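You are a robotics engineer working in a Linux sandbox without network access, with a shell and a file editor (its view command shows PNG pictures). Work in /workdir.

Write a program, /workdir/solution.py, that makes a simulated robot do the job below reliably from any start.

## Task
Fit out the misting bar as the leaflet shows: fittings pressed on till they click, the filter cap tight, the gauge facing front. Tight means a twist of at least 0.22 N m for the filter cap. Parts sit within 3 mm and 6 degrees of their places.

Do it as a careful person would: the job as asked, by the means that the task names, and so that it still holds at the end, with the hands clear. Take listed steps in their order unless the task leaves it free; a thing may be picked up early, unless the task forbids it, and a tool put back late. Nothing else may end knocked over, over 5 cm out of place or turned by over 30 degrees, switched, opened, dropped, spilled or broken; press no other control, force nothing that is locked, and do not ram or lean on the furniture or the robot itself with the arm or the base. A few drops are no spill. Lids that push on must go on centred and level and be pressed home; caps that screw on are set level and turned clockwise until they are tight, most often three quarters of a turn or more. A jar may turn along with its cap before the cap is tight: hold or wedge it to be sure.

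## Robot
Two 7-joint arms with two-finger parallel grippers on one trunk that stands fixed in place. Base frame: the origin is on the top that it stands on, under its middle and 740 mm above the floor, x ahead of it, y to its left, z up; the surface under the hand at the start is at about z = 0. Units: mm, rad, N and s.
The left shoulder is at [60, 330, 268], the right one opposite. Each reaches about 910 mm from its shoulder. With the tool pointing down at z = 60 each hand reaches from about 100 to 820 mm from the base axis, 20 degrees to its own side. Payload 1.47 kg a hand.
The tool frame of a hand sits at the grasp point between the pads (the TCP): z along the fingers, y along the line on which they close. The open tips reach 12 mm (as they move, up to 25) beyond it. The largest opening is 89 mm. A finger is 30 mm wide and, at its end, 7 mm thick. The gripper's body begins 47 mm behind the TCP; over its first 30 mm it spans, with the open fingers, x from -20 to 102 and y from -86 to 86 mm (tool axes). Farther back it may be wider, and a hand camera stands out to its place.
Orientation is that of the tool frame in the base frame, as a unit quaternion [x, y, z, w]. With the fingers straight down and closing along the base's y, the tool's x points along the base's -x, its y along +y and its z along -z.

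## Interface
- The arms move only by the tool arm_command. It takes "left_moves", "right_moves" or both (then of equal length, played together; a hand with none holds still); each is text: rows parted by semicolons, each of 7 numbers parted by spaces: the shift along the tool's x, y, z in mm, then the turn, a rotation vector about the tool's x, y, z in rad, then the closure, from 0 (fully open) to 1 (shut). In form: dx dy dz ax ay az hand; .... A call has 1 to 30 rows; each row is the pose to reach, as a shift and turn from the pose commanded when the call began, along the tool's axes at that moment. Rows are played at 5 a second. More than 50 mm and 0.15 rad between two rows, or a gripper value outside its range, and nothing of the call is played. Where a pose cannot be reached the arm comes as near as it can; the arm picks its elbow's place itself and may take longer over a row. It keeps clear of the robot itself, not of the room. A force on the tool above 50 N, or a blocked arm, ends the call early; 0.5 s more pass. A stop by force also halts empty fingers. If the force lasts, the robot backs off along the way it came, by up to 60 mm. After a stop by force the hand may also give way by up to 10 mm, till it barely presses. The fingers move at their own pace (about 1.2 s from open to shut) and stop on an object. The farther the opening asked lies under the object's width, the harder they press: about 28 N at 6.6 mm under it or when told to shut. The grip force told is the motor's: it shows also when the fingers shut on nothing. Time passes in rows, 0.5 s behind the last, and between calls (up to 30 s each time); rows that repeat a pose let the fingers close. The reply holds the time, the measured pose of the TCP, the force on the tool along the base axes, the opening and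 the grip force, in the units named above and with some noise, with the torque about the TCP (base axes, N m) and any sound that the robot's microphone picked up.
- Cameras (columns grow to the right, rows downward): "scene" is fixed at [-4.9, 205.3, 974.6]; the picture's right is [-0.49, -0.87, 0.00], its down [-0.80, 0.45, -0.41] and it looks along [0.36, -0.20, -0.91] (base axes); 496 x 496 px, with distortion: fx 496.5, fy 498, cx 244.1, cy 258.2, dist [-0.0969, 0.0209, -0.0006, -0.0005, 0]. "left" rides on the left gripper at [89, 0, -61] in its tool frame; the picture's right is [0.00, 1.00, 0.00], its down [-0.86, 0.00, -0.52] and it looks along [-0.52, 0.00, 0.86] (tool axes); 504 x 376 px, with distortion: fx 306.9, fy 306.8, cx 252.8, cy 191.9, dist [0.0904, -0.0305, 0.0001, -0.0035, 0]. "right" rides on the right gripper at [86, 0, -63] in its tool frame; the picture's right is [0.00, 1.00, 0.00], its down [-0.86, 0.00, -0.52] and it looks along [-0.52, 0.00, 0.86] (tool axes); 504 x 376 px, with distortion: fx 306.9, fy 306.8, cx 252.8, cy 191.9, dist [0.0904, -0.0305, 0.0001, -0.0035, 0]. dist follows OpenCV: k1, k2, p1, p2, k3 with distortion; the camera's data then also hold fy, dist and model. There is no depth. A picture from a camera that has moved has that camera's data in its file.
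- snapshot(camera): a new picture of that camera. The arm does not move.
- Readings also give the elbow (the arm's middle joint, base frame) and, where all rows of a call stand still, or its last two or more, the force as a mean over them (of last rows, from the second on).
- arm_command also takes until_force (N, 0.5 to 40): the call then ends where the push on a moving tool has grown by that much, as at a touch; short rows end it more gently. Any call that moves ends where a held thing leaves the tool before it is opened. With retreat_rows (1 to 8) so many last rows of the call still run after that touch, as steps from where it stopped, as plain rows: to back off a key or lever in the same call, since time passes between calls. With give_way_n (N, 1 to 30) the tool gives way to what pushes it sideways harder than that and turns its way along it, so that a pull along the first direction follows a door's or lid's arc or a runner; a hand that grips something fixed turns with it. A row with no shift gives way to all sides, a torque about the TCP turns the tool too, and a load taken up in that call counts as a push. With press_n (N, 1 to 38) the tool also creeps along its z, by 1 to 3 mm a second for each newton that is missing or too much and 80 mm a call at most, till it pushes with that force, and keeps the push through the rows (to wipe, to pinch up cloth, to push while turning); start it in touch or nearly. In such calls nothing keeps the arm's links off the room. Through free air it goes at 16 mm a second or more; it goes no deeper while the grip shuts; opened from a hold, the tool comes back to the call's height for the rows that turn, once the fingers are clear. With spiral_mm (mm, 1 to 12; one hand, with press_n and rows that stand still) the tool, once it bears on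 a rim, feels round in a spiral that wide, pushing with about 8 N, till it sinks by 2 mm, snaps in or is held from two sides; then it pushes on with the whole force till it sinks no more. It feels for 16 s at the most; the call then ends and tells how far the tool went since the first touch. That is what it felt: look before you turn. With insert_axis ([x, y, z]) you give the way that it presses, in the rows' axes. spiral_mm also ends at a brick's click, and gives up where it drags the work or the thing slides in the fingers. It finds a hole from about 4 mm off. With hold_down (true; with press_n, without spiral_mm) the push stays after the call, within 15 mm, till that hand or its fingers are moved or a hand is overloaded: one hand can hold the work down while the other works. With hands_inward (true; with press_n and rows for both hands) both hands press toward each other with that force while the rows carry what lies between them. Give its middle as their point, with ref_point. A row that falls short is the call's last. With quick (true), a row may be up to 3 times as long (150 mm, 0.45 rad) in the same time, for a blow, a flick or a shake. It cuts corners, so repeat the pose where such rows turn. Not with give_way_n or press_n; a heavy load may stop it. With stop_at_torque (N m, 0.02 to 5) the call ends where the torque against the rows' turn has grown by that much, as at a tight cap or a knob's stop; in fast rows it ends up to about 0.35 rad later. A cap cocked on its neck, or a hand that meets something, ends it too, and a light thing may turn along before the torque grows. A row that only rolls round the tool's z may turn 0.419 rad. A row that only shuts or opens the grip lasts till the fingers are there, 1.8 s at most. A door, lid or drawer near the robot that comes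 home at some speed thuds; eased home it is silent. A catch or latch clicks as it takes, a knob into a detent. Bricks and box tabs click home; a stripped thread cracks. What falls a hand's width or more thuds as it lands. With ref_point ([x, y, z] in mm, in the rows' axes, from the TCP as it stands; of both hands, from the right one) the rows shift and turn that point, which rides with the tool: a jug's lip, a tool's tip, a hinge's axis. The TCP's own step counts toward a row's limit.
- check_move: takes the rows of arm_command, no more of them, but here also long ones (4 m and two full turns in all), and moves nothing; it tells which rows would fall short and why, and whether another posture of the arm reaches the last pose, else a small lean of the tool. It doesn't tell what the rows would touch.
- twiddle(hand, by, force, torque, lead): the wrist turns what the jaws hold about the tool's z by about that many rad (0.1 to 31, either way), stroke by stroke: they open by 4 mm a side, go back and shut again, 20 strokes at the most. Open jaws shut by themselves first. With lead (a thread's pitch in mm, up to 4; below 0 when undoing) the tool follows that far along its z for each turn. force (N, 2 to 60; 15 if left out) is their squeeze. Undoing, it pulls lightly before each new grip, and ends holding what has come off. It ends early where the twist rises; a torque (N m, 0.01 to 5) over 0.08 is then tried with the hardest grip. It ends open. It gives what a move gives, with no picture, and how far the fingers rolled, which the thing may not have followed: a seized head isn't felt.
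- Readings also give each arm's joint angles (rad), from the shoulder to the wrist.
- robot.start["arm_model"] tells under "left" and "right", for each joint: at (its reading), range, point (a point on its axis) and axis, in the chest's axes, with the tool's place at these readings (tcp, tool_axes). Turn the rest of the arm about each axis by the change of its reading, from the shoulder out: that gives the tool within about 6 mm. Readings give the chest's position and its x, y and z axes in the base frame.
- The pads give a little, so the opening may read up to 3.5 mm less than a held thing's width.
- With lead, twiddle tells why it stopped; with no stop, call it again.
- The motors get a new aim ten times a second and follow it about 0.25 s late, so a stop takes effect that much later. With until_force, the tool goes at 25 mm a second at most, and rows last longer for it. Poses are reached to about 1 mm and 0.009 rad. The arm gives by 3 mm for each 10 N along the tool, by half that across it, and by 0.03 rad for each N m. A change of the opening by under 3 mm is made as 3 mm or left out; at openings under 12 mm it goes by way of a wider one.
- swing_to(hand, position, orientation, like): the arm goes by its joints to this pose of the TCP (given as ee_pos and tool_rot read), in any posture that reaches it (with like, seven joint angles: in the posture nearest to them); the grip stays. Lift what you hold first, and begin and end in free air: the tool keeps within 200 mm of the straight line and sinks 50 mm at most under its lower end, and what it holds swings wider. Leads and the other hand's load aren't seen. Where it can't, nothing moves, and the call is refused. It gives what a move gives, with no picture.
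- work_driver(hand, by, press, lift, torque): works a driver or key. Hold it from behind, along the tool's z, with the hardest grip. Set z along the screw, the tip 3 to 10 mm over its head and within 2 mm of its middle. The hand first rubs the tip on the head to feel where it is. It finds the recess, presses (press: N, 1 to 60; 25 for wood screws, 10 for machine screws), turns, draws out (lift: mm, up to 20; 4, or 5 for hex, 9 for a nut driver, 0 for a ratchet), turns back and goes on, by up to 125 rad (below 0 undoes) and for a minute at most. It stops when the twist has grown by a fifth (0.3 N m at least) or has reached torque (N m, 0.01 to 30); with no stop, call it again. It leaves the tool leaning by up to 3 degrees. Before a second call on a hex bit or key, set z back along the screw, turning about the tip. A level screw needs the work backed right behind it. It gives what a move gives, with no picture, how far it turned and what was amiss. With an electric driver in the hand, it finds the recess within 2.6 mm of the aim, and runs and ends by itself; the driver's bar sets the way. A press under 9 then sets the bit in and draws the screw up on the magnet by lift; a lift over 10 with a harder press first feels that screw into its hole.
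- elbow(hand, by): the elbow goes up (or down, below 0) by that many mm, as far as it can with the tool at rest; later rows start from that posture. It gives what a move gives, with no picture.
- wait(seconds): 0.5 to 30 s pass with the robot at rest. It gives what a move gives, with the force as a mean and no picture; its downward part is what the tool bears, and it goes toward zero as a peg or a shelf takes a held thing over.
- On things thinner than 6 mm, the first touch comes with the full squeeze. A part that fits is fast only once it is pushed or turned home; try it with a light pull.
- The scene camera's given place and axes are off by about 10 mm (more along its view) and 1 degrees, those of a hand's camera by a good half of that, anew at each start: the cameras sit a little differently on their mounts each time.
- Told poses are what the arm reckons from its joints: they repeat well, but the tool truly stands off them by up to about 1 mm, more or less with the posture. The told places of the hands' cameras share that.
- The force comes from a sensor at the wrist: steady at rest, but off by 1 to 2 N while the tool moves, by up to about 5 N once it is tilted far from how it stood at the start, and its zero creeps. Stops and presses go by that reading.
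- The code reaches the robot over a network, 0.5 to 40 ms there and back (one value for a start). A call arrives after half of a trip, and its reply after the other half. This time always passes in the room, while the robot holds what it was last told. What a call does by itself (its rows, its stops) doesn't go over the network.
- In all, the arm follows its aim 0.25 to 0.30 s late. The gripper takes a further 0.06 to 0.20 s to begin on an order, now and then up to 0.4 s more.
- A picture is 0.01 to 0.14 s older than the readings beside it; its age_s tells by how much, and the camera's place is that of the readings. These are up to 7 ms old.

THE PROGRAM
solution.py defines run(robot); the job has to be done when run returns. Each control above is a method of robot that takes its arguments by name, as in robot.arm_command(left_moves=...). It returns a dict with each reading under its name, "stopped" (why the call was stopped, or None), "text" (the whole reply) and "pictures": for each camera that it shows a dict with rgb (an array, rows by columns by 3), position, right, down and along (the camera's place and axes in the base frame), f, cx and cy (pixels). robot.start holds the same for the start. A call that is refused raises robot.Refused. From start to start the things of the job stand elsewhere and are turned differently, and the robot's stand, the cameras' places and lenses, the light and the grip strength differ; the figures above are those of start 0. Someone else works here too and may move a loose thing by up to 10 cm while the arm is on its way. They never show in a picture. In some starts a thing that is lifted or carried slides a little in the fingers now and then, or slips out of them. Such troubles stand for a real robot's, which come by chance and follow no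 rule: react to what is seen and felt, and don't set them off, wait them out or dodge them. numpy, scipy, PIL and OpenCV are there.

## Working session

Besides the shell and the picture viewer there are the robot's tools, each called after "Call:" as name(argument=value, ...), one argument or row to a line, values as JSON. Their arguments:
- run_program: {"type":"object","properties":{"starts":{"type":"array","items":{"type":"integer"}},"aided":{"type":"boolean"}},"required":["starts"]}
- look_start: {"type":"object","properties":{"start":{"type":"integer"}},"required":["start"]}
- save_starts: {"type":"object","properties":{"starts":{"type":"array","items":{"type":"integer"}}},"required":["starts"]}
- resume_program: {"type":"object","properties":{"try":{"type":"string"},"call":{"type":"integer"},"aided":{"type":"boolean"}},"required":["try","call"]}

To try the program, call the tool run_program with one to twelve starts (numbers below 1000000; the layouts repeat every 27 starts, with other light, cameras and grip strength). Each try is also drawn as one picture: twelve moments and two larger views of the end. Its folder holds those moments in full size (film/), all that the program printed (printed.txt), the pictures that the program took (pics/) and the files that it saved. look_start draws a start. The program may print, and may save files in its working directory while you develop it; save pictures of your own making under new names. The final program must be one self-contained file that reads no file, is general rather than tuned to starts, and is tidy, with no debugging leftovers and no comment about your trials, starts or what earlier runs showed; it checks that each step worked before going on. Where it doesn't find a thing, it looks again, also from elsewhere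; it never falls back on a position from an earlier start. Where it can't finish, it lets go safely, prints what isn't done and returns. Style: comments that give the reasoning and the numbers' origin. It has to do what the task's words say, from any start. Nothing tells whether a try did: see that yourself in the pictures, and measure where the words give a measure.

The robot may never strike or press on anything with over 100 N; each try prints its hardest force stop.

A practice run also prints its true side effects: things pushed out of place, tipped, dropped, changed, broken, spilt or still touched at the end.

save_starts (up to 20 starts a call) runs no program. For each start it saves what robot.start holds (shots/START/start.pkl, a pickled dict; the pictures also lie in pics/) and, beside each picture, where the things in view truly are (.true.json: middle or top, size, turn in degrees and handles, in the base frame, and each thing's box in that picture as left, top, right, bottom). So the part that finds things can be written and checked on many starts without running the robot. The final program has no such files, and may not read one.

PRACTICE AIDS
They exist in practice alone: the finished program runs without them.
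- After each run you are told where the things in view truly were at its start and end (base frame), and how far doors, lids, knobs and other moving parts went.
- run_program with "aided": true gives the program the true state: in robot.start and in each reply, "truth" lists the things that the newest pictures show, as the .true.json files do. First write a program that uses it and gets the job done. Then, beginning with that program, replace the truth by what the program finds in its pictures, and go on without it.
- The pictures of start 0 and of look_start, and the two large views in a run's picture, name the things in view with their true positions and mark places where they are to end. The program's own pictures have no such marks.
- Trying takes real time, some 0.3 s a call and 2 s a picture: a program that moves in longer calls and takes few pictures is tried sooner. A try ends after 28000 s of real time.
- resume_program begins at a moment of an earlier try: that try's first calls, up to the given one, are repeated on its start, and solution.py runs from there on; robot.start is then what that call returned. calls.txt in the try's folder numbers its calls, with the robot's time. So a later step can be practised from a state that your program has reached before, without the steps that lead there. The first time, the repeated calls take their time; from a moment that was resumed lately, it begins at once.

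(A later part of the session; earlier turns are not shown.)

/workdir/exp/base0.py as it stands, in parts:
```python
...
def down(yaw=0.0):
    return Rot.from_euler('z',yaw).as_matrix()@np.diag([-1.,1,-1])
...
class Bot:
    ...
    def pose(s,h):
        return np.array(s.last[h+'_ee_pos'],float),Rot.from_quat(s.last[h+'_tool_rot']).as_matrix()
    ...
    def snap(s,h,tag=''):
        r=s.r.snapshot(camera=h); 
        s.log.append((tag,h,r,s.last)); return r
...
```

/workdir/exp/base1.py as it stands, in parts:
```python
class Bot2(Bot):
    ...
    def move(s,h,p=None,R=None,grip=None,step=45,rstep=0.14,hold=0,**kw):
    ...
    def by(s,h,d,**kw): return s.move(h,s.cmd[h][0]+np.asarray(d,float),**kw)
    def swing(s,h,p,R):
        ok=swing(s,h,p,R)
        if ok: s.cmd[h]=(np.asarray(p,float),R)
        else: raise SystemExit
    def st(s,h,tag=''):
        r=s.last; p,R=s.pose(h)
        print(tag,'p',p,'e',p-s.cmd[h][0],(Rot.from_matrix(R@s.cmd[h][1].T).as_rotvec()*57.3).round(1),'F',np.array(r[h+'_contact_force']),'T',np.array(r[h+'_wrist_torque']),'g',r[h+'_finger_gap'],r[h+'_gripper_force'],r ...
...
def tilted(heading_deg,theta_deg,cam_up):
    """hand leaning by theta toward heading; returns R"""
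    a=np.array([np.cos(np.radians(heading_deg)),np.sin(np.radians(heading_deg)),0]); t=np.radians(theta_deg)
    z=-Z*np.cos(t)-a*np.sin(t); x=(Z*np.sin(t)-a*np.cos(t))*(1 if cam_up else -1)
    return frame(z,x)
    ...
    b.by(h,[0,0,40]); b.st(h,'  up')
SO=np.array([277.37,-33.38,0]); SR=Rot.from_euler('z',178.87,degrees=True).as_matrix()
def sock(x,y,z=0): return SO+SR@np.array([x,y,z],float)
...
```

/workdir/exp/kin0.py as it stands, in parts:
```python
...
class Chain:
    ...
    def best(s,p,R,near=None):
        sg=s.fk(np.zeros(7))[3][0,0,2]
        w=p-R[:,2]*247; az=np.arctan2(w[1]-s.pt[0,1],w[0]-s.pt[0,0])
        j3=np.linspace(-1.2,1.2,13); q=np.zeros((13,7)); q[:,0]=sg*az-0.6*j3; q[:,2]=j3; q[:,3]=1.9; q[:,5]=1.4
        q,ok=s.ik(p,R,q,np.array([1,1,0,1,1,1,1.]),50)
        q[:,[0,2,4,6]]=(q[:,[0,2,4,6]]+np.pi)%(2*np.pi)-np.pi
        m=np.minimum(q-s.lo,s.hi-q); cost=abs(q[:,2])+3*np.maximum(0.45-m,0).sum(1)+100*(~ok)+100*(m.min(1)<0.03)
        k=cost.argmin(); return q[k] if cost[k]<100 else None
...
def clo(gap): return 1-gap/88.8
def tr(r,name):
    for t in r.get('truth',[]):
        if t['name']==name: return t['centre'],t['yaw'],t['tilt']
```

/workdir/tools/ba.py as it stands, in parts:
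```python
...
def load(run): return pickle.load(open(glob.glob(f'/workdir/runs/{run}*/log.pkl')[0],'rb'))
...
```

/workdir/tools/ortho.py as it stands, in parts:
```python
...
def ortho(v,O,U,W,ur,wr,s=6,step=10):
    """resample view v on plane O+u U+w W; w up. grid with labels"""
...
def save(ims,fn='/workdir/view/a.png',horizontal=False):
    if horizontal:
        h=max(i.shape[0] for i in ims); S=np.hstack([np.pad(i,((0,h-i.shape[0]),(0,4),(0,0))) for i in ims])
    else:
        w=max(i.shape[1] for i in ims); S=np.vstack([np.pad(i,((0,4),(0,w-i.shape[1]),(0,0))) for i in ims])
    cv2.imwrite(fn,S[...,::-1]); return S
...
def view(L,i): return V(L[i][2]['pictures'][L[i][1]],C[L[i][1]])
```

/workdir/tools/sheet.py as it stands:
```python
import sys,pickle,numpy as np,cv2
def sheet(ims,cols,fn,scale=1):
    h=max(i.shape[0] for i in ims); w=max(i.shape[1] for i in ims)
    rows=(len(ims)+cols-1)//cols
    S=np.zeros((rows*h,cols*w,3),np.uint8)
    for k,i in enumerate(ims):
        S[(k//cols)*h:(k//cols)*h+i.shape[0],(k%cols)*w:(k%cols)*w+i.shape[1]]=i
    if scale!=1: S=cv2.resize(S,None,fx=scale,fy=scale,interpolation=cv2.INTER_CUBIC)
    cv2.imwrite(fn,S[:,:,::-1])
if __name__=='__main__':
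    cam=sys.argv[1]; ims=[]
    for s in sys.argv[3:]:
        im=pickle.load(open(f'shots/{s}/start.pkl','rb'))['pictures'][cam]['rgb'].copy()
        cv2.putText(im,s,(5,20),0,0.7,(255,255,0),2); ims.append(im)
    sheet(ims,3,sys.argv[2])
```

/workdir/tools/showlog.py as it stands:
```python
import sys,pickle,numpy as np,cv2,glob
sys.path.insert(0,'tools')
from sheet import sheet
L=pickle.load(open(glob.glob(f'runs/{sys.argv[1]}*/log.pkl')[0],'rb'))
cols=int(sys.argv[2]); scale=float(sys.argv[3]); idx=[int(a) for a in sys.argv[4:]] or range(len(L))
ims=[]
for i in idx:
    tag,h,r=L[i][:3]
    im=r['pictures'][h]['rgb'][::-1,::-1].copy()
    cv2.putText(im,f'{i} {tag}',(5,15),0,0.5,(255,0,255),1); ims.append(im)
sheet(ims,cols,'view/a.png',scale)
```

```bash
cd /workdir && head -20 runs/010*/printed.txt | cut -c1-260;  python3 tools/showlog.py 010 4 0.8
```

```text
sw p [390.2 290.2 219.6] e [ 0.2  0.2 -0.4] [ 0.1  0.1 -0.1] F [-0.1 -0.2  0.1] T [ 0.03 -0.02  0.  ] g 88.8 0.0   t 8.5
down p [390.  289.7 110.6] e [ 0.  -0.3 -0.4] [ 0.2  0.2 -0.1] F [-0.1  0.   0.2] T [-0.02 -0.02  0.01] g 34.4 0.0   t 10.3
rest p [390.1 289.7 110.7] e [ 0.1 -0.3 -0.3] [ 0.2  0.2 -0.1] F [ 0.  -0.3  0.1] T [0.02 0.   0.01] g 34.4 0.1   t 11.3
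grip p [390.1 289.7 110.7] e [ 0.1 -0.3 -0.3] [ 0.2  0.2 -0.1] F [ 0.  -0.1  0.1] T [-0.01  0.    0.01] g 16.8 27.7   t 12.7
lift p [389.7 289.8 261. ] e [-0.3 -0.2  0. ] [ 0.2  0.2 -0.1] F [0.  0.1 0. ] T [-0.02  0.   -0.01] g 16.8 28.0   t 14.1
sw p [256.2 -68.3 220. ] e [-0.48 -0.32  0.  ] [0. 0. 0.] F [-0.1  0.3 -0.3] T [-0.05 -0.01  0.  ] g 16.8 28.2   t 16.1
over p [257.8 -67.6 157.2] e [-0.38  0.38 -0.8 ] [0. 0. 0.] F [-0.1  0.  -0.4] T [ 0.   -0.02  0.  ] g 16.8 28.0   t 17.1
in p [258.5 -68.7 153.1] e [ 0.32 -0.72  0.  ] [-0.2  0.   0. ] F [-0.3 -0.4  0.3] T [-0.01 -0.04 -0.01] g 16.8 27.9  stopped in row 7  t 19.0
open p [257.9 -68.2 153.1] e [-0.28 -0.22  0.  ] [-0.2  0.   0. ] F [-0.2 -0.2 -0.1] T [ 0.02 -0.03 -0.01] g 35.3 0.2   t 20.2
riser touch p [256.3 -68.5 164.8] e [-0.38 -0.52  0.  ] [-0.2  0.   0. ] F [-0.1  0.   0.8] T [-0.01 -0.02 -0.01] g 0.0 20.8  stopped in row 7  t 24.2
  push p [257.  -68.2 164.7] e [ 0.32 -0.22  1.9 ] [-0.2 -0.1  0. ] F [ 0.  -0.2  3.4] T [ 0.01  0.04 -0.01] g 0.0 20.1   t 25.2
  push p [257.5 -69.4 164.5] e [ 0.82 -1.42  3.7 ] [-0.3 -0.2  0. ] F [-0.5  0.6  6.7] T [-0.04  0.01  0.  ] g 0.0 21.0   t 26.2
  push p [257.2 -69.4 164.5] e [ 0.52 -1.42  5.7 ] [-0.5 -0.2  0. ] F [-0.2  0.4  9.6] T [0.   0.06 0.  ] g 0.0 22.0   t 27.2
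  push p [257.9 -70.5 164.5] e [ 1.22 -2.52  7.7 ] [-0.6 -0.2  0. ] F [-0.8  0.5 12.4] T [ 0.04  0.02 -0.01] g 0.0 22.2   t 28.2
  push p [257.8 -70.7 164.4] e [ 1.12 -2.72  9.6 ] [-0.6 -0.3  0. ] F [-0.4  0.3 15.2] T [0.03 0.06 0.  ] g 0.0 22.3   t 29.2
  push p [258.4 -72.  164.2] e [ 1.72 -4.02 11.4 ] [-0.9 -0.4  0. ] F [-0.3  0.3 18.1] T [0.02 0.07 0.  ] g 0.0 22.1   t 30.2
  push p [258.8 -72.4 164.1] e [ 2.12 -4.42 13.3 ] [-1.1 -0.4  0. ] F [-0.4  0.  19.7] T [ 0.06  0.08 -0.01] g 0.0 22.3   t 31.2
  push p [258.6 -71.9 163.5] e [ 1.92 -3.92 14.7 ] [-0.9 -0.2 -0.2] F [-2.5  3.4 23.6] T [0.11 0.07 0.  ] g 0.0 22.1 snap  t 32.2
  up p [256.5 -68.  188.2] e [-0.18 -0.02 -0.6 ] [-0.2  0.   0. ] F [ 0.1  0.1 -0.7] T [-0.02  0.02 -0.01] g 0.0 20.2   t 33.0
tcp [322.49 242.    40.14] grasp in tool [-9.71  0.   21.66]Traceback (most recent call last):
  File "/workdir/tools/showlog.py", line 4, in <module>
    L=pickle.load(open(glob.glob(f'runs/{sys.argv[1]}*/log.pkl')[0],'rb'))
                       ~~~~~~~~~~~~~~~~~~~~~~~~~~~~~~~~~~~~~~~~~^^^
IndexError: list index out of range
```

View /workdir/view/a.png

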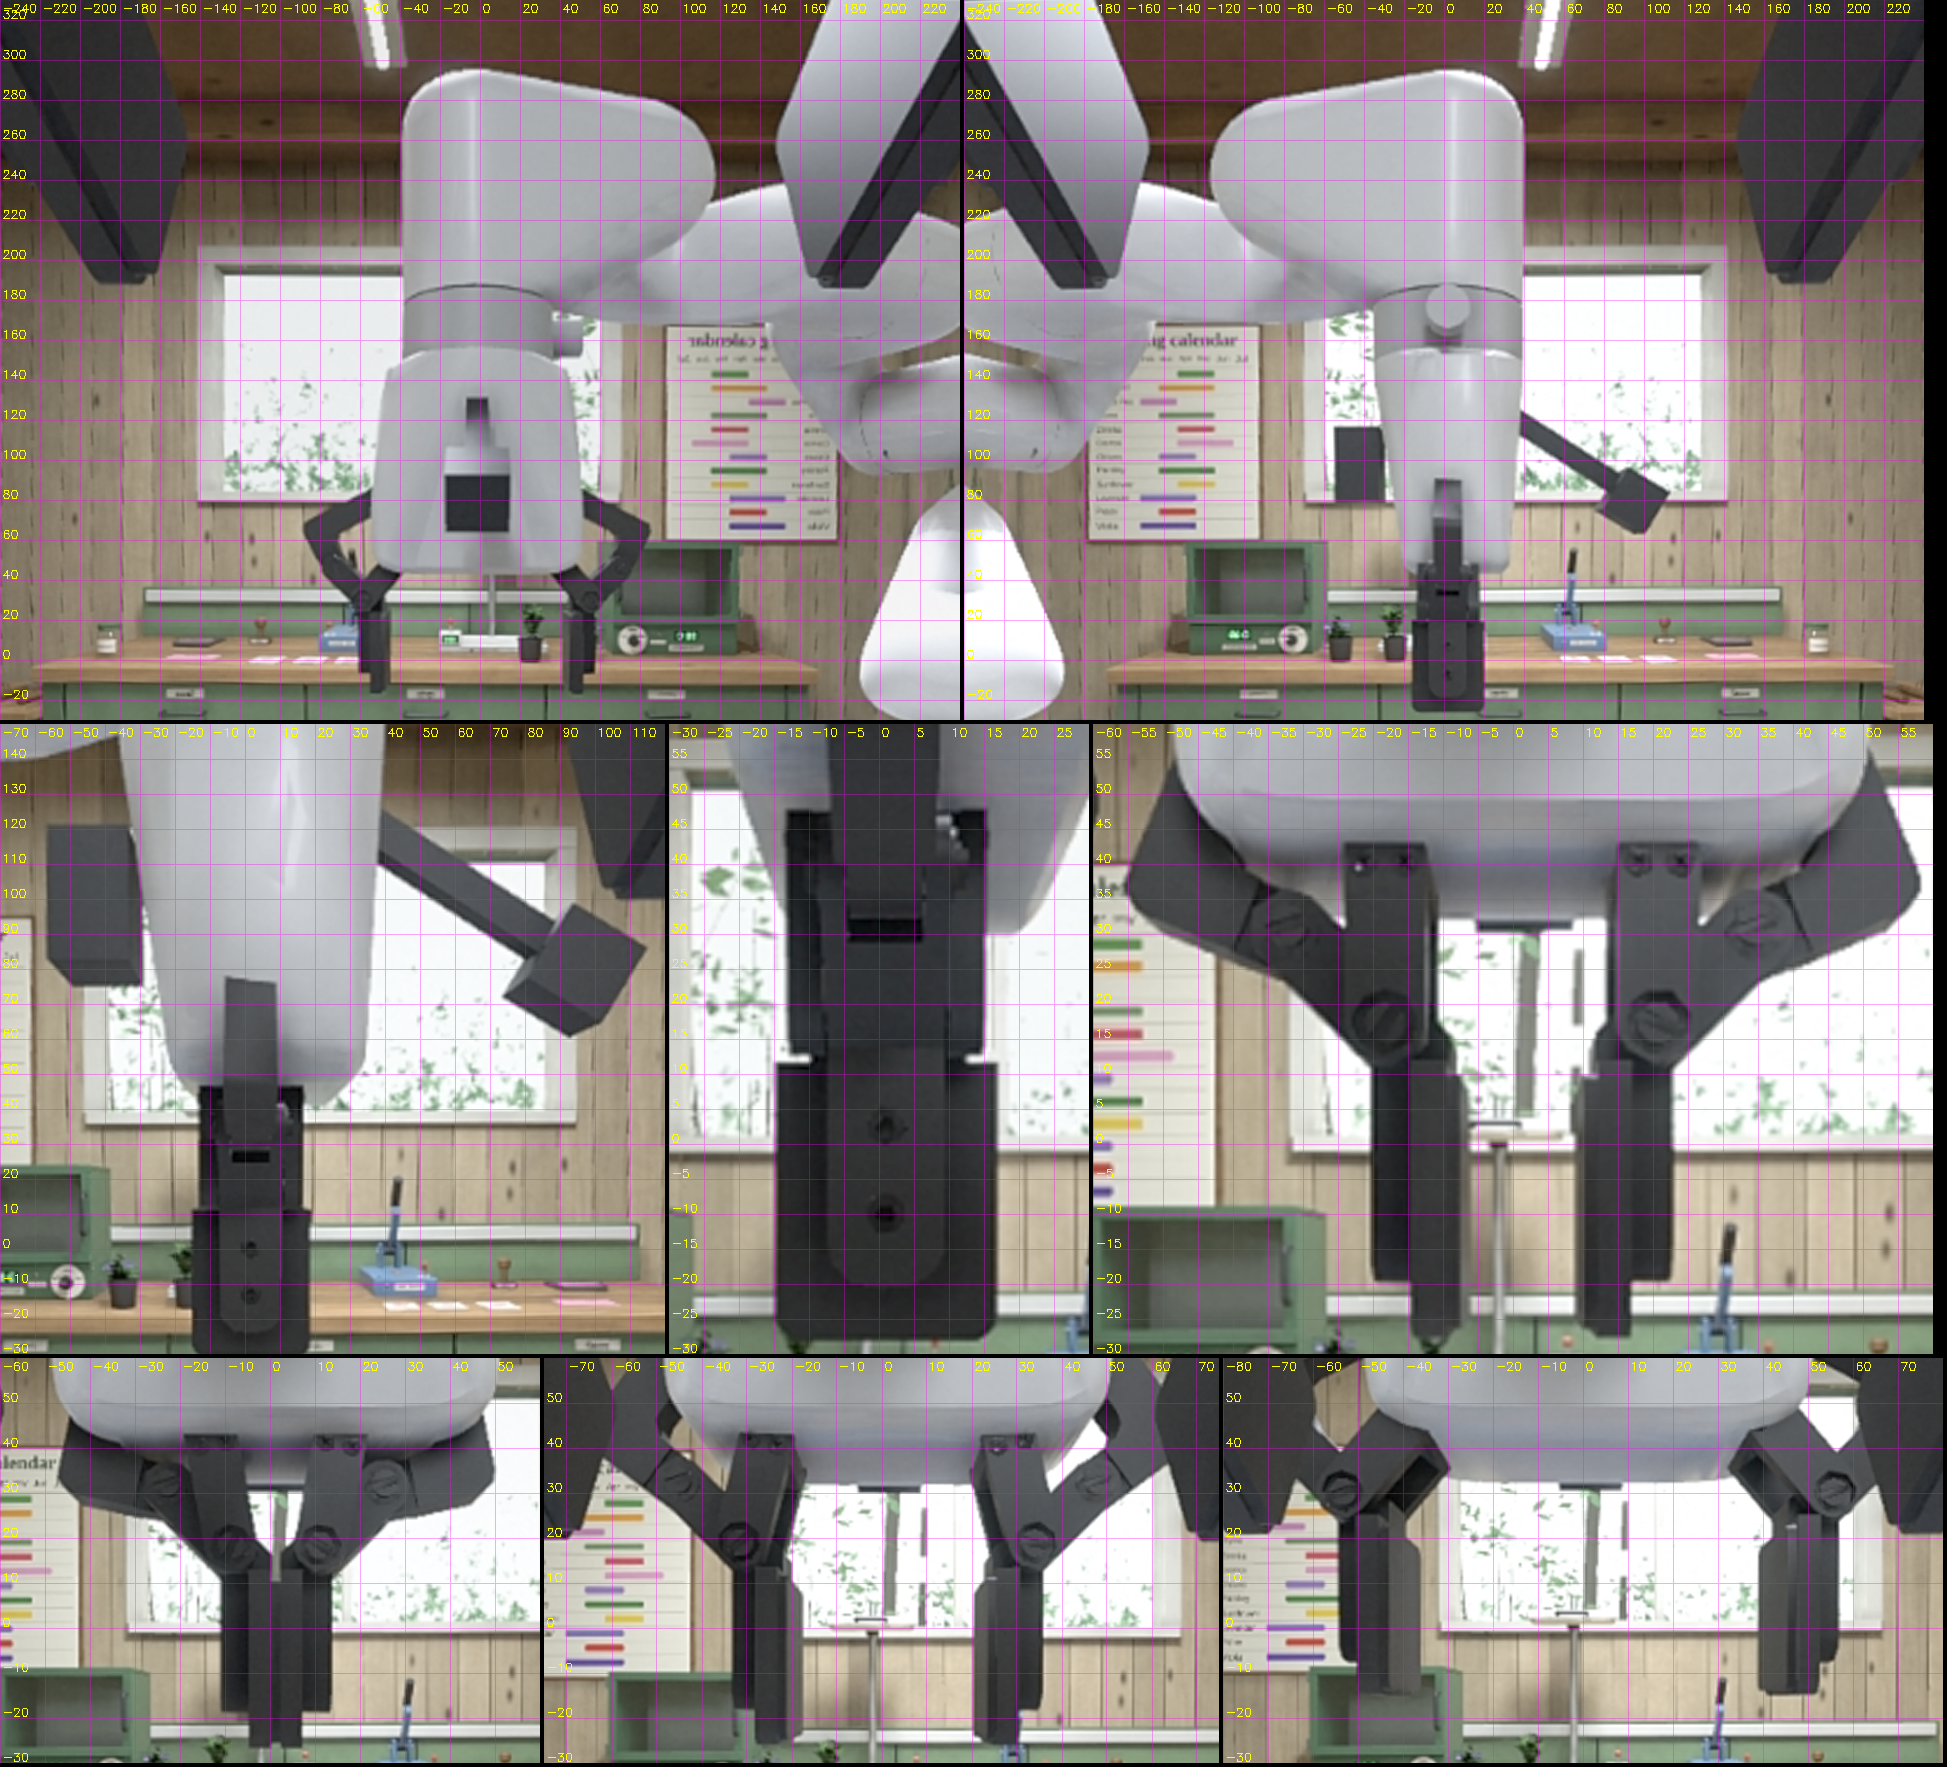

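```bash
cd /workdir
cat > /tmp/a.py <<'E'
import sys; sys.path.insert(0,'/workdir/tools')
from ortho import *
L=load('006')
a=np.radians(178.87); X=np.array([np.cos(a),np.sin(a),0]); Y=np.array([-np.sin(a),np.cos(a),0]); Z=np.array([0,0,1.])
O=np.array([186.7,-66.6,0])-90*X-35*Y
rows=[]
for x,z,r,ids in ((-120,63,15,(2,7,23,22)),(-55,60,15,(2,6,23,22)),(25,74,22,(3,5,22,24)),(100,52,15,(4,5,22,24))):
    rows.append(save([ortho(view(L,i),O+z*Z,X,Y,(x-r,x+r),(-37-r,-37+r),150/r,5) for i in ids],horizontal=True))
save(rows)
E
python3 /tmp/a.py
```

```text
(no output)
```

View /workdir/view/a.png

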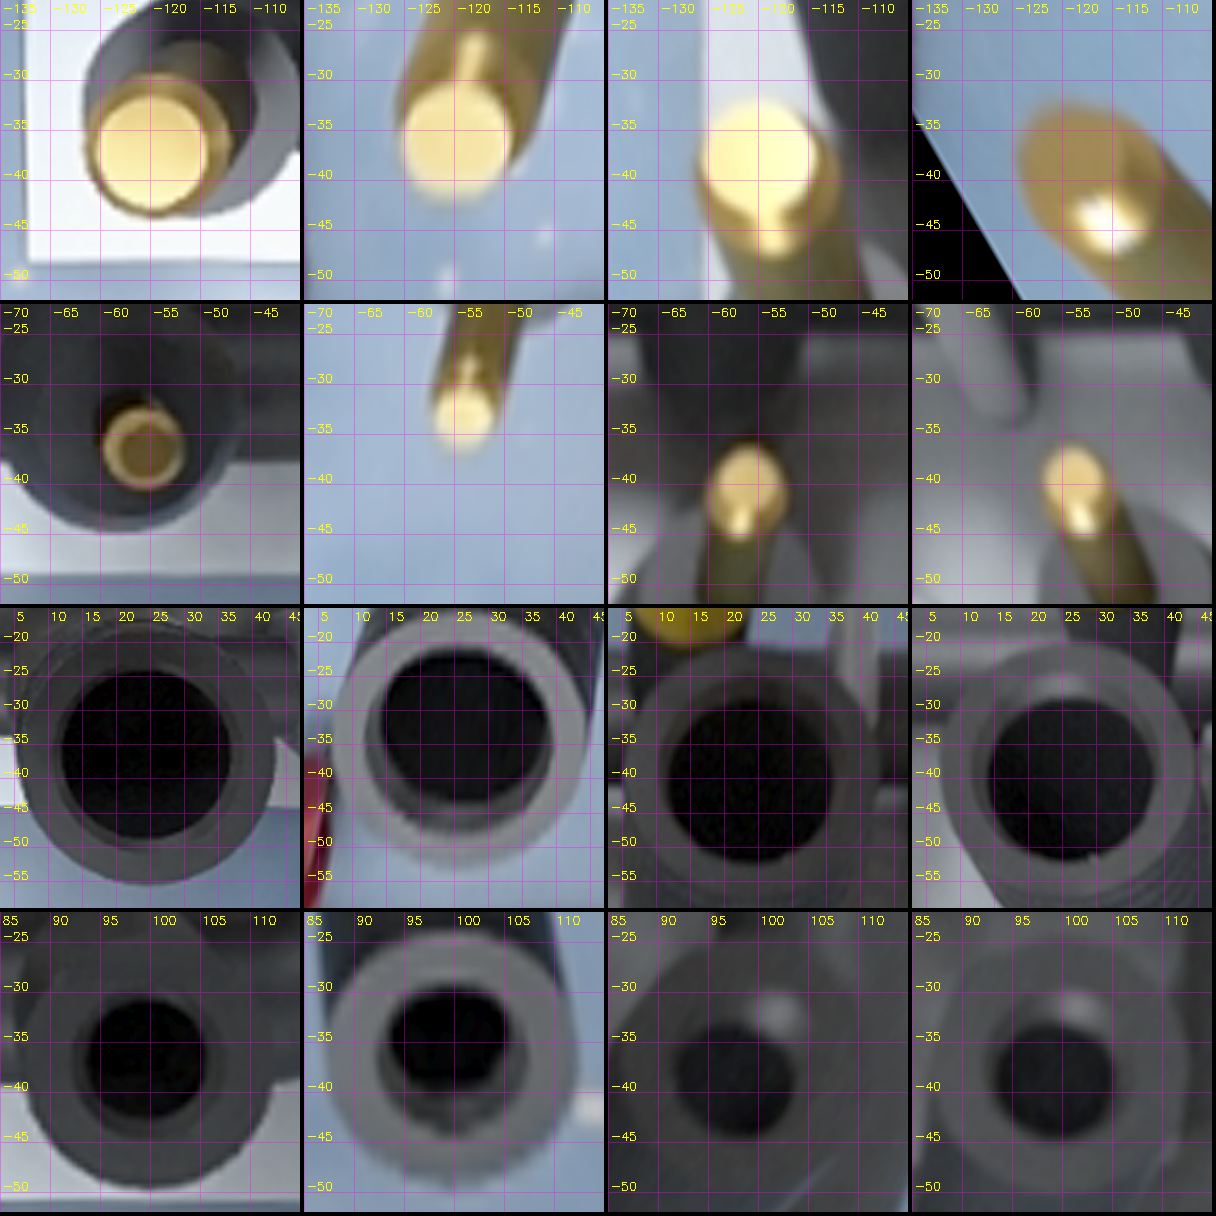

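```bash
cd /workdir
sed -i 's/cost=abs(q\[:,2\])+3/cost=abs(q[:,2])+5*np.maximum(0.5-q[:,5],0)+3/' exp/kin0.py
sed -i 's/^SO=np.array(\[277.37,-33.38,0\])/SO=np.array([277.39,-32.38,0])/; s/else: raise SystemExit/else: raise RuntimeError("swing")/' exp/base1.py
cat > exp/e7.py <<'E'
import traceback
def press(b,h,xy,top,R,tag,F=42,name=None):
    b.move(h,[*xy,top+25.2+8],R,grip=1,hold=2); b.by(h,[0,0,-22],step=2,until_force=3); b.st(h,tag+' touch')
    push(b,h,F); b.by(h,[0,0,50])
def push(b,h,F=42):
    p0=b.pose(h)[0]; out=[]
    for k in range(10):
        e=p0-b.pose(h)[0]
        b.by(h,[e[0],e[1],-3.5]); f=b.last[h+'_contact_force']; out.append('%.0fN %.1f'%(f[2],b.pose(h)[0][2]-p0[2]))
        if b.last.get('heard') or f[2]>F or b.last['stopped']: break
    print('   push',out); b.st(h,'   end')
def pick_tilted(b,h,foot,heading,elev,at,floor,theta,gap):
    hd,e=np.radians([heading,elev]); a=np.array([np.cos(hd)*np.cos(e),np.sin(hd)*np.cos(e),np.sin(e)]); ah=np.array([np.cos(hd),np.sin(hd),0])
    R=tilted(heading,theta,True); g=foot+a*at
    corner=R@np.array([-15,0,26.1]); th=np.radians(theta); hgt=g[2]-floor-1.5
    P=g+ah*(hgt/np.tan(th)-hgt*np.tan(th))/2-Z*hgt-corner
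    b.swing(h,P+[0,0,200],R); b.move(h,P+[0,0,40],grip=clo(gap)); b.move(h,P,step=15); b.move(h,grip=1); b.st(h,'grip'); b.snap(h,'grip'); b.by(h,[0,0,200])
    return R.T@(foot-P),R.T@a
def put(b,h,name,foot,axis,mouth,az,depth,release=None):
    tau=np.degrees(np.arccos(-axis[2])); R2=tilted(az,tau,False) if tau>1 else down(np.radians(az))
    T=mouth-R2@foot
    b.swing(h,T+[0,0,90],R2); b.move(h,T+[0,0,5],step=20); r=b.snap(h,'over'); print(name,'over',mouth,tr(r,name))
    b.by(h,[0,0,-depth-8],step=2,until_force=5); b.st(h,'in'); print('   depth',T[2]-b.pose(h)[0][2])
    if T[2]-b.pose(h)[0][2]<3:
        b.move(h,hold=1,press_n=10,spiral_mm=4,insert_axis=list(R2.T@-Z)); b.st(h,'spiral'); print(b.last['text'].split('chest axes')[1][55:],b.last['stopped'],'   depth',T[2]-b.pose(h)[0][2])
    r=b.snap(h,'in'); print(tr(r,name))
    if release:
        b.move(h,grip=clo(release)); b.st(h,'open'); b.by(h,-R2[:,2]*60,step=15); r=b.snap(h,'left'); print(tr(r,name)); b.by(h,[0,0,100])
    return R2
def pick_up(b,h,p,yaw,gap):
    R=down(np.radians(yaw)); p=np.array(p,float); b.swing(h,[p[0],p[1],230],R); b.move(h,p,grip=clo(gap),step=30); b.move(h,grip=1); b.st(h,'grip'); b.snap(h,'grip'); b.move(h,[p[0],p[1],260])
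def home(b,h): b.swing(h,[330,330 if h=='left' else -330,300],down(0))
V=np.array([0,0,-1.])
def run(robot):
    b=Bot2(robot)
    try: job(b,robot)
    except Exception: traceback.print_exc()
    b.save()
def job(b,robot):
    home(b,'right'); h='left'
    pick_up(b,h,[390,290,111],90,35); R=put(b,h,'yellow riser pipe',np.array([0,0,100.]),V,sock(20,36,53),90,16); push(b,h); b.move(h,grip=clo(30)); b.by(h,[0,0,120])
    f,a=pick_tilted(b,h,np.array([307,242,17.3]),0,0,9,9,40,30); put(b,h,'red mist nozzle',f,a,sock(20,36,138),45,11,30)
    S=sock(20,36); b.swing(h,S+[0,0,260],down(np.pi/2)); press(b,h,S[:2],163,down(np.pi/2),'nozzle'); print(tr(b.snap(h,'pressed'),'red mist nozzle'))
    b.by(h,[0,0,60],grip=0.5); home(b,h); h='right'
    pick_up(b,h,[267,-199,66],90,40); put(b,h,'filter screen',np.array([0,0,57.]),V,sock(25,-36,74),90,28,36)
    S=sock(25,-36); press(b,h,S[:2],85,down(np.pi/2),'screen',F=30); print(tr(b.snap(h,'pressed'),'filter screen')); b.by(h,[0,0,150])
    pick_up(b,h,[300,-348,41],90,66); b.swing(h,S+[0,0,220],down(-np.pi/2)); put(b,h,'filter cap',np.array([0,0,32.]),V,sock(25,-36,74),-90,20)
    for k in range(6):
        for j in range(3):
            b.move(h,b.cmd[h][0]-Z*(0.3+(3 if j==0 and k==0 else 0)),Rot.from_euler('z',-20,degrees=True).as_matrix()@b.cmd[h][1],stop_at_torque=0.3); b.st(h,'turn'); 
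            if b.last['stopped']: break
        print(tr(b.snap(h,'cap'),'filter cap'))
        if b.last['stopped']: print(b.last['stopped']); break
        b.move(h,grip=clo(58)); b.move(h,None,down(-np.pi/2+0.5),rstep=0.4); b.move(h,grip=1)
    b.move(h,grip=clo(60)); b.by(h,[0,0,150]); print(tr(b.snap(h,'cap'),'filter cap'),tr(b.snap(h,'cap'),'misting bar stand'))
    pick_up(b,h,[379,-357,80],-6,36); R=put(b,h,'pressure gauge',np.array([0,0,69.]),V,sock(100,-36,53),-91.1-20,16)
    b.move(h,None,down(np.radians(-91.1))); b.st(h,'turned'); b.by(h,[0,0,-20],step=2,until_force=5); b.st(h,'in'); push(b,h); b.move(h,grip=clo(36)); b.by(h,[0,0,150]); print(tr(b.snap(h,'gauge'),'pressure gauge'))
    home(b,h); h='left'
    pick_up(b,h,[415,152,28],0,46); put(b,h,'tap grip',np.array([0,0,28.]),V,sock(-55,-36,58.5),-90,12); push(b,h); b.move(h,grip=clo(46)); b.by(h,[0,0,150]); print(tr(b.snap(h,'tap'),'tap grip'))
    f,a=pick_tilted(b,h,np.array([171.6,285,13.2]),-87,0,11,0,45,40); put(b,h,'hose coupling',f,a,sock(-120,-36,63),60,18,38)
    S=sock(-120,-36); b.swing(h,S+[0,0,260],down(np.pi/2)); press(b,h,S[:2],105,down(np.pi/2),'coupling'); print(tr(b.snap(h,'pressed'),'hose coupling'))
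    b.by(h,[0,0,60],grip=0.5); home(b,h); h='right'
    hd,e=np.radians([-82,-9]); a=np.array([np.cos(hd)*np.cos(e),np.sin(hd)*np.cos(e),np.sin(e)])
    f,a=pick_tilted(b,h,np.array([224,-357,19.7])-18.5*a,-82,-9,30,9,45,30); put(b,h,'end stopper',f,a,sock(-120,36,53),-90,16,30)
    S=sock(-120,36); b.swing(h,S+[0,0,260],down(np.pi/2)); press(b,h,S[:2],76,down(np.pi/2),'stopper'); print(tr(b.snap(h,'pressed'),'end stopper'))
E
cat exp/base0.py exp/kin0.py exp/base1.py exp/e7.py > solution.py
```

```text
(no output)
```

Call:
run_program(
  starts=[0],
  aided=true,
)

```text
start 0: the program ran to its end; ended at 385 s after 246 calls; force stops 0; side effects: mist gauge is still touched; picture: runs/011_start0/film.png
truly, at the start (base frame, mm): misting bar stand middle [277.0, -33.0, 37.0], turned 179.0 degrees; filter screen middle [267.0, -199.0, 34.0], turned 42.0 degrees; red riser pipe middle [332.0, 173.0, 14.0], turned -149.0 degrees; red mist nozzle middle [323.0, 242.0, 18.0], turned -90.0 degrees; yellow riser pipe middle [390.0, 290.0, 61.0], turned -90.0 degrees; yellow mist nozzle middle [467.0, 238.0, 9.0], turned 13.0 degrees; green riser pipe middle [390.0, 350.0, 74.0], turned -90.0 degrees; green mist nozzle middle [317.0, 316.0, 18.0], turned 132.0 degrees; filter cap middle [300.0, -348.0, 22.0], turned -96.0 degrees; pressure gauge middle [379.0, -357.0, 47.0], turned -96.0 degrees; end stopper middle [224.0, -357.0, 20.0], turned -29.0 degrees; tap grip middle [415.0, 152.0, 8.0], turned -116.0 degrees; hose coupling middle [173.0, 258.0, 13.0], turned -177.0 degrees; leaflet middle [568.0, -20.0, 133.0], turned -85.0 degrees; ware board middle [310.0, 290.0, 13.0], turned -90.0 degrees
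truly, at the end (base frame, mm): misting bar stand middle [270.0, -34.0, 37.0], turned -180.0 degrees; red riser pipe middle [330.0, 173.0, 14.0], turned -146.0 degrees; red mist nozzle middle [250.0, -70.0, 144.0], turned 66.0 degrees; yellow riser pipe middle [250.0, -70.0, 88.0], turned -87.0 degrees; yellow mist nozzle middle [467.0, 238.0, 9.0], turned 13.0 degrees; green riser pipe middle [383.0, 353.0, 74.0], turned -87.0 degrees; filter cap middle [245.0, 2.0, 83.0], turned 172.0 degrees; pressure gauge middle [398.0, -83.0, 107.0], turned 10.0 degrees; end stopper middle [203.0, -346.0, 20.0], turned -116.0 degrees; tap grip middle [324.0, 3.0, 56.0], turned 169.0 degrees; hose coupling middle [368.0, -33.0, 21.0], turned 124.0 degrees; leaflet middle [568.0, -20.0, 133.0], turned -85.0 degrees; ware board middle [301.0, -302.0, 13.0], turned -97.0 degrees; ware board middle [305.0, 291.0, 13.0], turned -89.0 degrees
] F [-2.5 -0.8 26.3] T [ 0.34 -0.38 -0.06] g 25.2 27.8   t 294.1
hose coupling over [398.08   1.25  63.  ] ([394.0, -4.0, 92.0], 80.0, 0)
in p [407.2  16.6  85.1] e [0.44 0.32 0.  ] [-0.2 -0.1  0.1] F [0. 1. 0.] T [-0.07 -0.02  0.08] g 25.2 27.7  stopped in row 4  t 301.6
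   depth -3.2511147288293216
spiral p [397.4  13.7  84.4] e [0. 0. 0.] [-0.5 -0.3 -1.7] F [ 1.2 -2.1  5.9] T [-0.23 -0.04  0.13] g 25.2 27.9   t 312.8
1.0]] None    depth -2.551114728829333
([384.0, -6.0, 91.0], 79.0, 1)
open p [397.4  13.8  84.4] e [0.  0.1 0. ] [-0.5 -0.3 -1.7] F [-0.3  0.4 -0.5] T [-0.06 -0.03  0.08] g 38.4 0.0   t 314.9
([368.0, -33.0, 21.0], 124.0, 90)
coupling touch p [398.    1.4 115.7] e [-0.08  0.15 -0.5 ] [ 0.2  0.1 -0.2] F [-0.3 -0.3  0.1] T [ 0.06 -0.04  0.01] g 0.0 20.5   t 324.9
   push ['0N -2.9', '-0N -6.4', '0N -9.8', '-0N -13.1', '-0N -17.9', '-0N -20.8', '-0N -24.2', '2N -26.1', '10N -26.1', '16N -26.1']
   end p [398.4   1.2  89.6] e [ 1.02 -0.95  8.4 ] [ 0.   0.  -0.2] F [-5.1  3.  16. ] T [0.06 0.12 0.02] g 0.0 19.9   t 332.8
([368.0, -33.0, 21.0], 124.0, 90)
grip p [ 227.  -376.4   40.7] e [ 0.33 -0.38  1.14] [ 0.2  0.2 -0.3] F [ 1.6 -0.6  4. ] T [0.04 0.13 0.11] g 41.7 27.0   t 349.4
end stopper over [396.66 -70.74  53.  ] ([203.0, -346.0, 20.0], -116.0, 99)
in p [397.1 -93.5  90.5] e [ 0.44 -0.14  0.  ] [-0.2  0.  -0.1] F [ 1.4 -0.8  0.7] T [-0.08  0.09  0.17] g 41.2 26.3  stopped in row 4  t 359.3
   depth -3.136287783723432
spiral p [398.3 -93.5  74.5] e [0. 0. 0.] [1.1 0.4 0.4] F [ 1.4 -0.6  0.8] T [-0.06  0.1   0.19] g 40.9 26.3  stopped in row 2  t 366.0
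topped in row 2 (right hand): it sank and bears again, or is held from two sides; the commanded pose is now the measured one stopped in row 2 (right hand): it sank and bears again, or is held from two sides; the commanded pose is now the measured one    depth 12.863712216276568
([203.0, -346.0, 20.0], -116.0, 99)
open p [398.3 -93.4  74.6] e [0.  0.1 0.1] [1.1 0.4 0.4] F [ 1.4 -0.3  0.5] T [-0.07  0.11  0.19] g 40.9 26.0   t 366.9
([203.0, -346.0, 20.0], -116.0, 99)
stopper touch p [396.7 -70.7  87.5] e [0.04 0.04 0.3 ] [ 0.2  0.1 -0.2] F [ 0.   0.1 -0.4] T [-0.03 -0.02  0.02] g 40.9 26.1   t 376.5
   push ['-1N -3.8', '-1N -7.2', '-0N -10.6', '5N -11.4', '12N -11.4', '17N -11.6', '20N -13.4', '22N -14.5', '8N -27.5', '13N -29.0']
   end p [397.5 -72.3  58.5] e [ 2.34 -0.66  6.3 ] [ 0.2 -0.1 -0.3] F [-1.5 -5.3 12.7] T [0.07 0.03 0.02] g 40.9 25.7   t 384.4
([203.0, -346.0, 20.0], -116.0, 99)
```

```bash
cd /workdir && cat runs/011*/printed.txt | cut -c1-300 | sed 's/  */ /g' | head -48;  python3 tools/showlog.py 011 6 0.62
```

```text
grip p [389.3 290. 110.7] e [-0.7 0. -0.3] [0. 0. 0.] F [ 0. -0.1 0.1] T [0.01 0.01 0. ] g 16.8 28.0 t 11.5
yellow riser pipe over [256.68 -67.98 53. ] ([257.0, -68.0, 108.0], -90.0, 1)
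in p [256.1 -68.4 151.1] e [-0.58 -0.42 0. ] [0. 0. 0.] F [-0.3 -0.3 0.4] T [-0.02 0.01 0. ] g 16.8 27.9 stopped in row 6 t 18.2
 depth 1.9000000000000057
spiral p [257.3 -68.7 138.8] e [0. 0. 0.] [-0.1 0.4 0. ] F [-0.6 0.1 1.5] T [0. 0.01 0. ] g 16.8 28.0 stopped in row 2 t 21.3
topped in row 2 (left hand): it sank and bears again, or is held from two sides; the commanded pose is now the measured one stopped in row 2 (left hand): it sank and bears again, or is held from two sides; the commanded pose is now the measured one depth 14.199999999999989
([257.0, -68.0, 89.0], -90.0, 1)
 push ['8N -0.2', '13N -0.3', '17N -0.7', '21N -1.2', '26N -2.3']
 end p [256.5 -68.9 136.5] e [ 0.8 -5.5 15.2] [-1.2 0.1 -0.2] F [-5.7 4.1 26.4] T [-0.03 0.13 -0.01] g 16.8 27.9 snap t 25.3
grip p [322.5 241.8 40.2] e [ 0.01 -0.2 0.06] [ 0.1 -0. 0.1] F [-0.1 -0.1 0.1] T [ 0.01 -0.06 0.01] g 18.5 28.1 t 35.9
red mist nozzle over [256.68 -67.98 138. ] ([257.0, -66.0, 159.0], 61.0, 1)
in p [272.9 -52.6 153.1] e [ 0.07 -0.77 0. ] [-0.3 0.1 -0.4] F [0. 0.1 0.4] T [-0.01 -0.01 0.03] g 18.5 27.7 stopped in row 6 t 46.3
 depth 0.3851134348515757
spiral p [271.6 -53. 144.4] e [0. 0. 0.] [-0.7 0.3 1. ] F [-0.1 0.3 0.2] T [-0.04 -0.04 0.08] g 18.5 28.2 stopped in row 2 t 53.6
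topped in row 2 (left hand): it sank and bears again, or is held from two sides; the commanded pose is now the measured one stopped in row 2 (left hand): it sank and bears again, or is held from two sides; the commanded pose is now the measured one depth 9.085113434851564
([257.0, -68.0, 145.0], 65.0, 2)
open p [271.6 -53. 144.4] e [0. 0. 0.] [-0.7 0.3 1. ] F [-0.2 0.1 -0.1] T [-0.02 -0.04 0.05] g 30.0 0.1 t 54.8
([256.0, -68.0, 144.0], 65.0, 0)
nozzle touch p [256.6 -68.2 185.9] e [-0.08 -0.22 0. ] [-0.1 -0.2 -0.2] F [0. 0.1 0.6] T [0.01 0.04 0. ] g 0.0 21.3 stopped in row 8 t 63.4
 push ['6N 0.5', '12N 0.3', '17N 0.2', '23N 0.2', '28N -0.1', '35N -0.3', '39N -0.3', '44N -0.3']
 end p [257.1 -68.7 185.6] e [ 3.02 -5.92 27.7 ] [-1.4 -0.6 -0.1] F [-4.8 9.4 43.7] T [0.21 0.16 0.03] g 0.0 21.5 t 69.8
([257.0, -68.0, 144.0], 65.0, 0)
grip p [ 267.1 -199.2 66.1] e [ 0.1 -0.2 0.1] [-0.2 0. 0.2] F [ 0.1 -0.1 0. ] T [0.01 0.01 0. ] g 23.5 28.3 t 81.6
filter screen over [253.1 4.11 74. ] ([253.0, 5.0, 104.0], 42.0, 0)
in p [252.9 4.6 99.9] e [-0.2 0.49 -0.1 ] [-0.2 0. 0.2] F [ 0. 0. -0.2] T [-0.01 -0.01 0. ] g 23.5 27.5 t 92.1
 depth 31.099999999999994
([253.0, 5.0, 68.0], 42.0, 0)
open p [252.9 4.6 99.9] e [-0.2 0.49 -0.1 ] [-0.2 0. 0.2] F [-0.1 0. 0. ] T [-0.01 -0.02 0.01] g 35.6 0.0 t 93.2
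([252.0, 4.0, 60.0], 40.0, 0)
screen touch p [253.9 4.7 109.4] e [0.8 0.59 0. ] [-0.2 0. 0.2] F [-0.1 -0.1 0.6] T [ 0. -0.01 0. ] g 0.0 22.2 stopped in row 7 t 99.5
 push ['6N -0.1', '16N -0.2', '21N -0.3', '30N -0.4', '36N -0.4']
 end p [254.1 5.1 109. ] e [ 1.9 2.19 17.1 ] [-0. -0.3 0.2] F [ -5.3 -11.9 35.7] T [-0.44 0.12 0.04] g 0.0 21.9 t 103.5
([252.0, 4.0, 60.0], 40.0, 0)
grip p [ 300. -347.8 41.1] e [0. 0.2 0.1] [0. 0. 0.2] F [ 0. -0.1 0.5] T [ 0. -0.01 -0.01] g 48.7 27.5 t 112.0
filter cap over [253.1 4.11 74. ] ([253.0, 4.0, 92.0], 83.0, 0)
in p [252.5 3.9 104.3] e [-0.6 -0.21 0. ] [-0.2 -0. -0. ] F [0.1 0.1 0.3] T [-0.03 0.02 -0.01] g 48.4 27.2 stopped in row 5 t 120.8
 depth 1.6999999999999886
spiral p [251.8 3.7 103.9] e [0. 0. 0.] [ 0.1 -0.4 0.5] F [ 15.1 -10.6 10.7] T [-0.19 -0.31 -0.03] g 48.4 27.5 t 137.9
1.0]] None depth 2.09999999999998
([252.0, 4.0, 85.0], 82.0, 0)
turn p [251.5 4.1 103.6] e [-0.3 0.4 3. ] [ 0.2 -0.7 0.6] F [ 11.7 -12.7 16.1] T [-0.14 -0.19 0.03] g 48.4 27.1 t 139.4
turn p [251.5 4.1 103.4] e [-0.3 0.4 3.1] [-0.1 -0.9 0.8] F [ 11.3 -12.7 16.4] T [-0.2 -0.24 0.03] g 48.4 27.1 t 140.6
turn p [251.6 4.2 103. ] e [-0.2 0.5 3. ] [-0.3 -0.8 0.6] F [ 11.2 -12.4 16. ] T [-0.32 -0.35 0.03] g 48.4 26.6 t 141.8
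([252.0, 4.0, 85.0], 22.0, 0)
turn p [247.7 8.8 97.4] e [-4.1 5.1 -2.3] [ 0.4 -0.5 1.5] F [9.5 4.2 0.6] T [ 0.05 -0.28 0.1 ] g 48.7 27.8 t 147.7
turn p [248.5 8.3 97.2] e [-3.3 4.6 -2.2] [ 0.5 -0.8 1.1] F [10.3 3. 2.1] T [-0.17 -0.29 0.09] g 48.7 27.1 t 148.9
turn p [248.7 7.6 97. ] e [-3.1 3.9 -2.1] [ 0.3 -0.9 1.3] F [11.4 1.1 2.3] T [-0.1 -0.32 0.09] g 48.7 27.8 t 150.1
([246.0, 2.0, 85.0], 53.0, 0)
```

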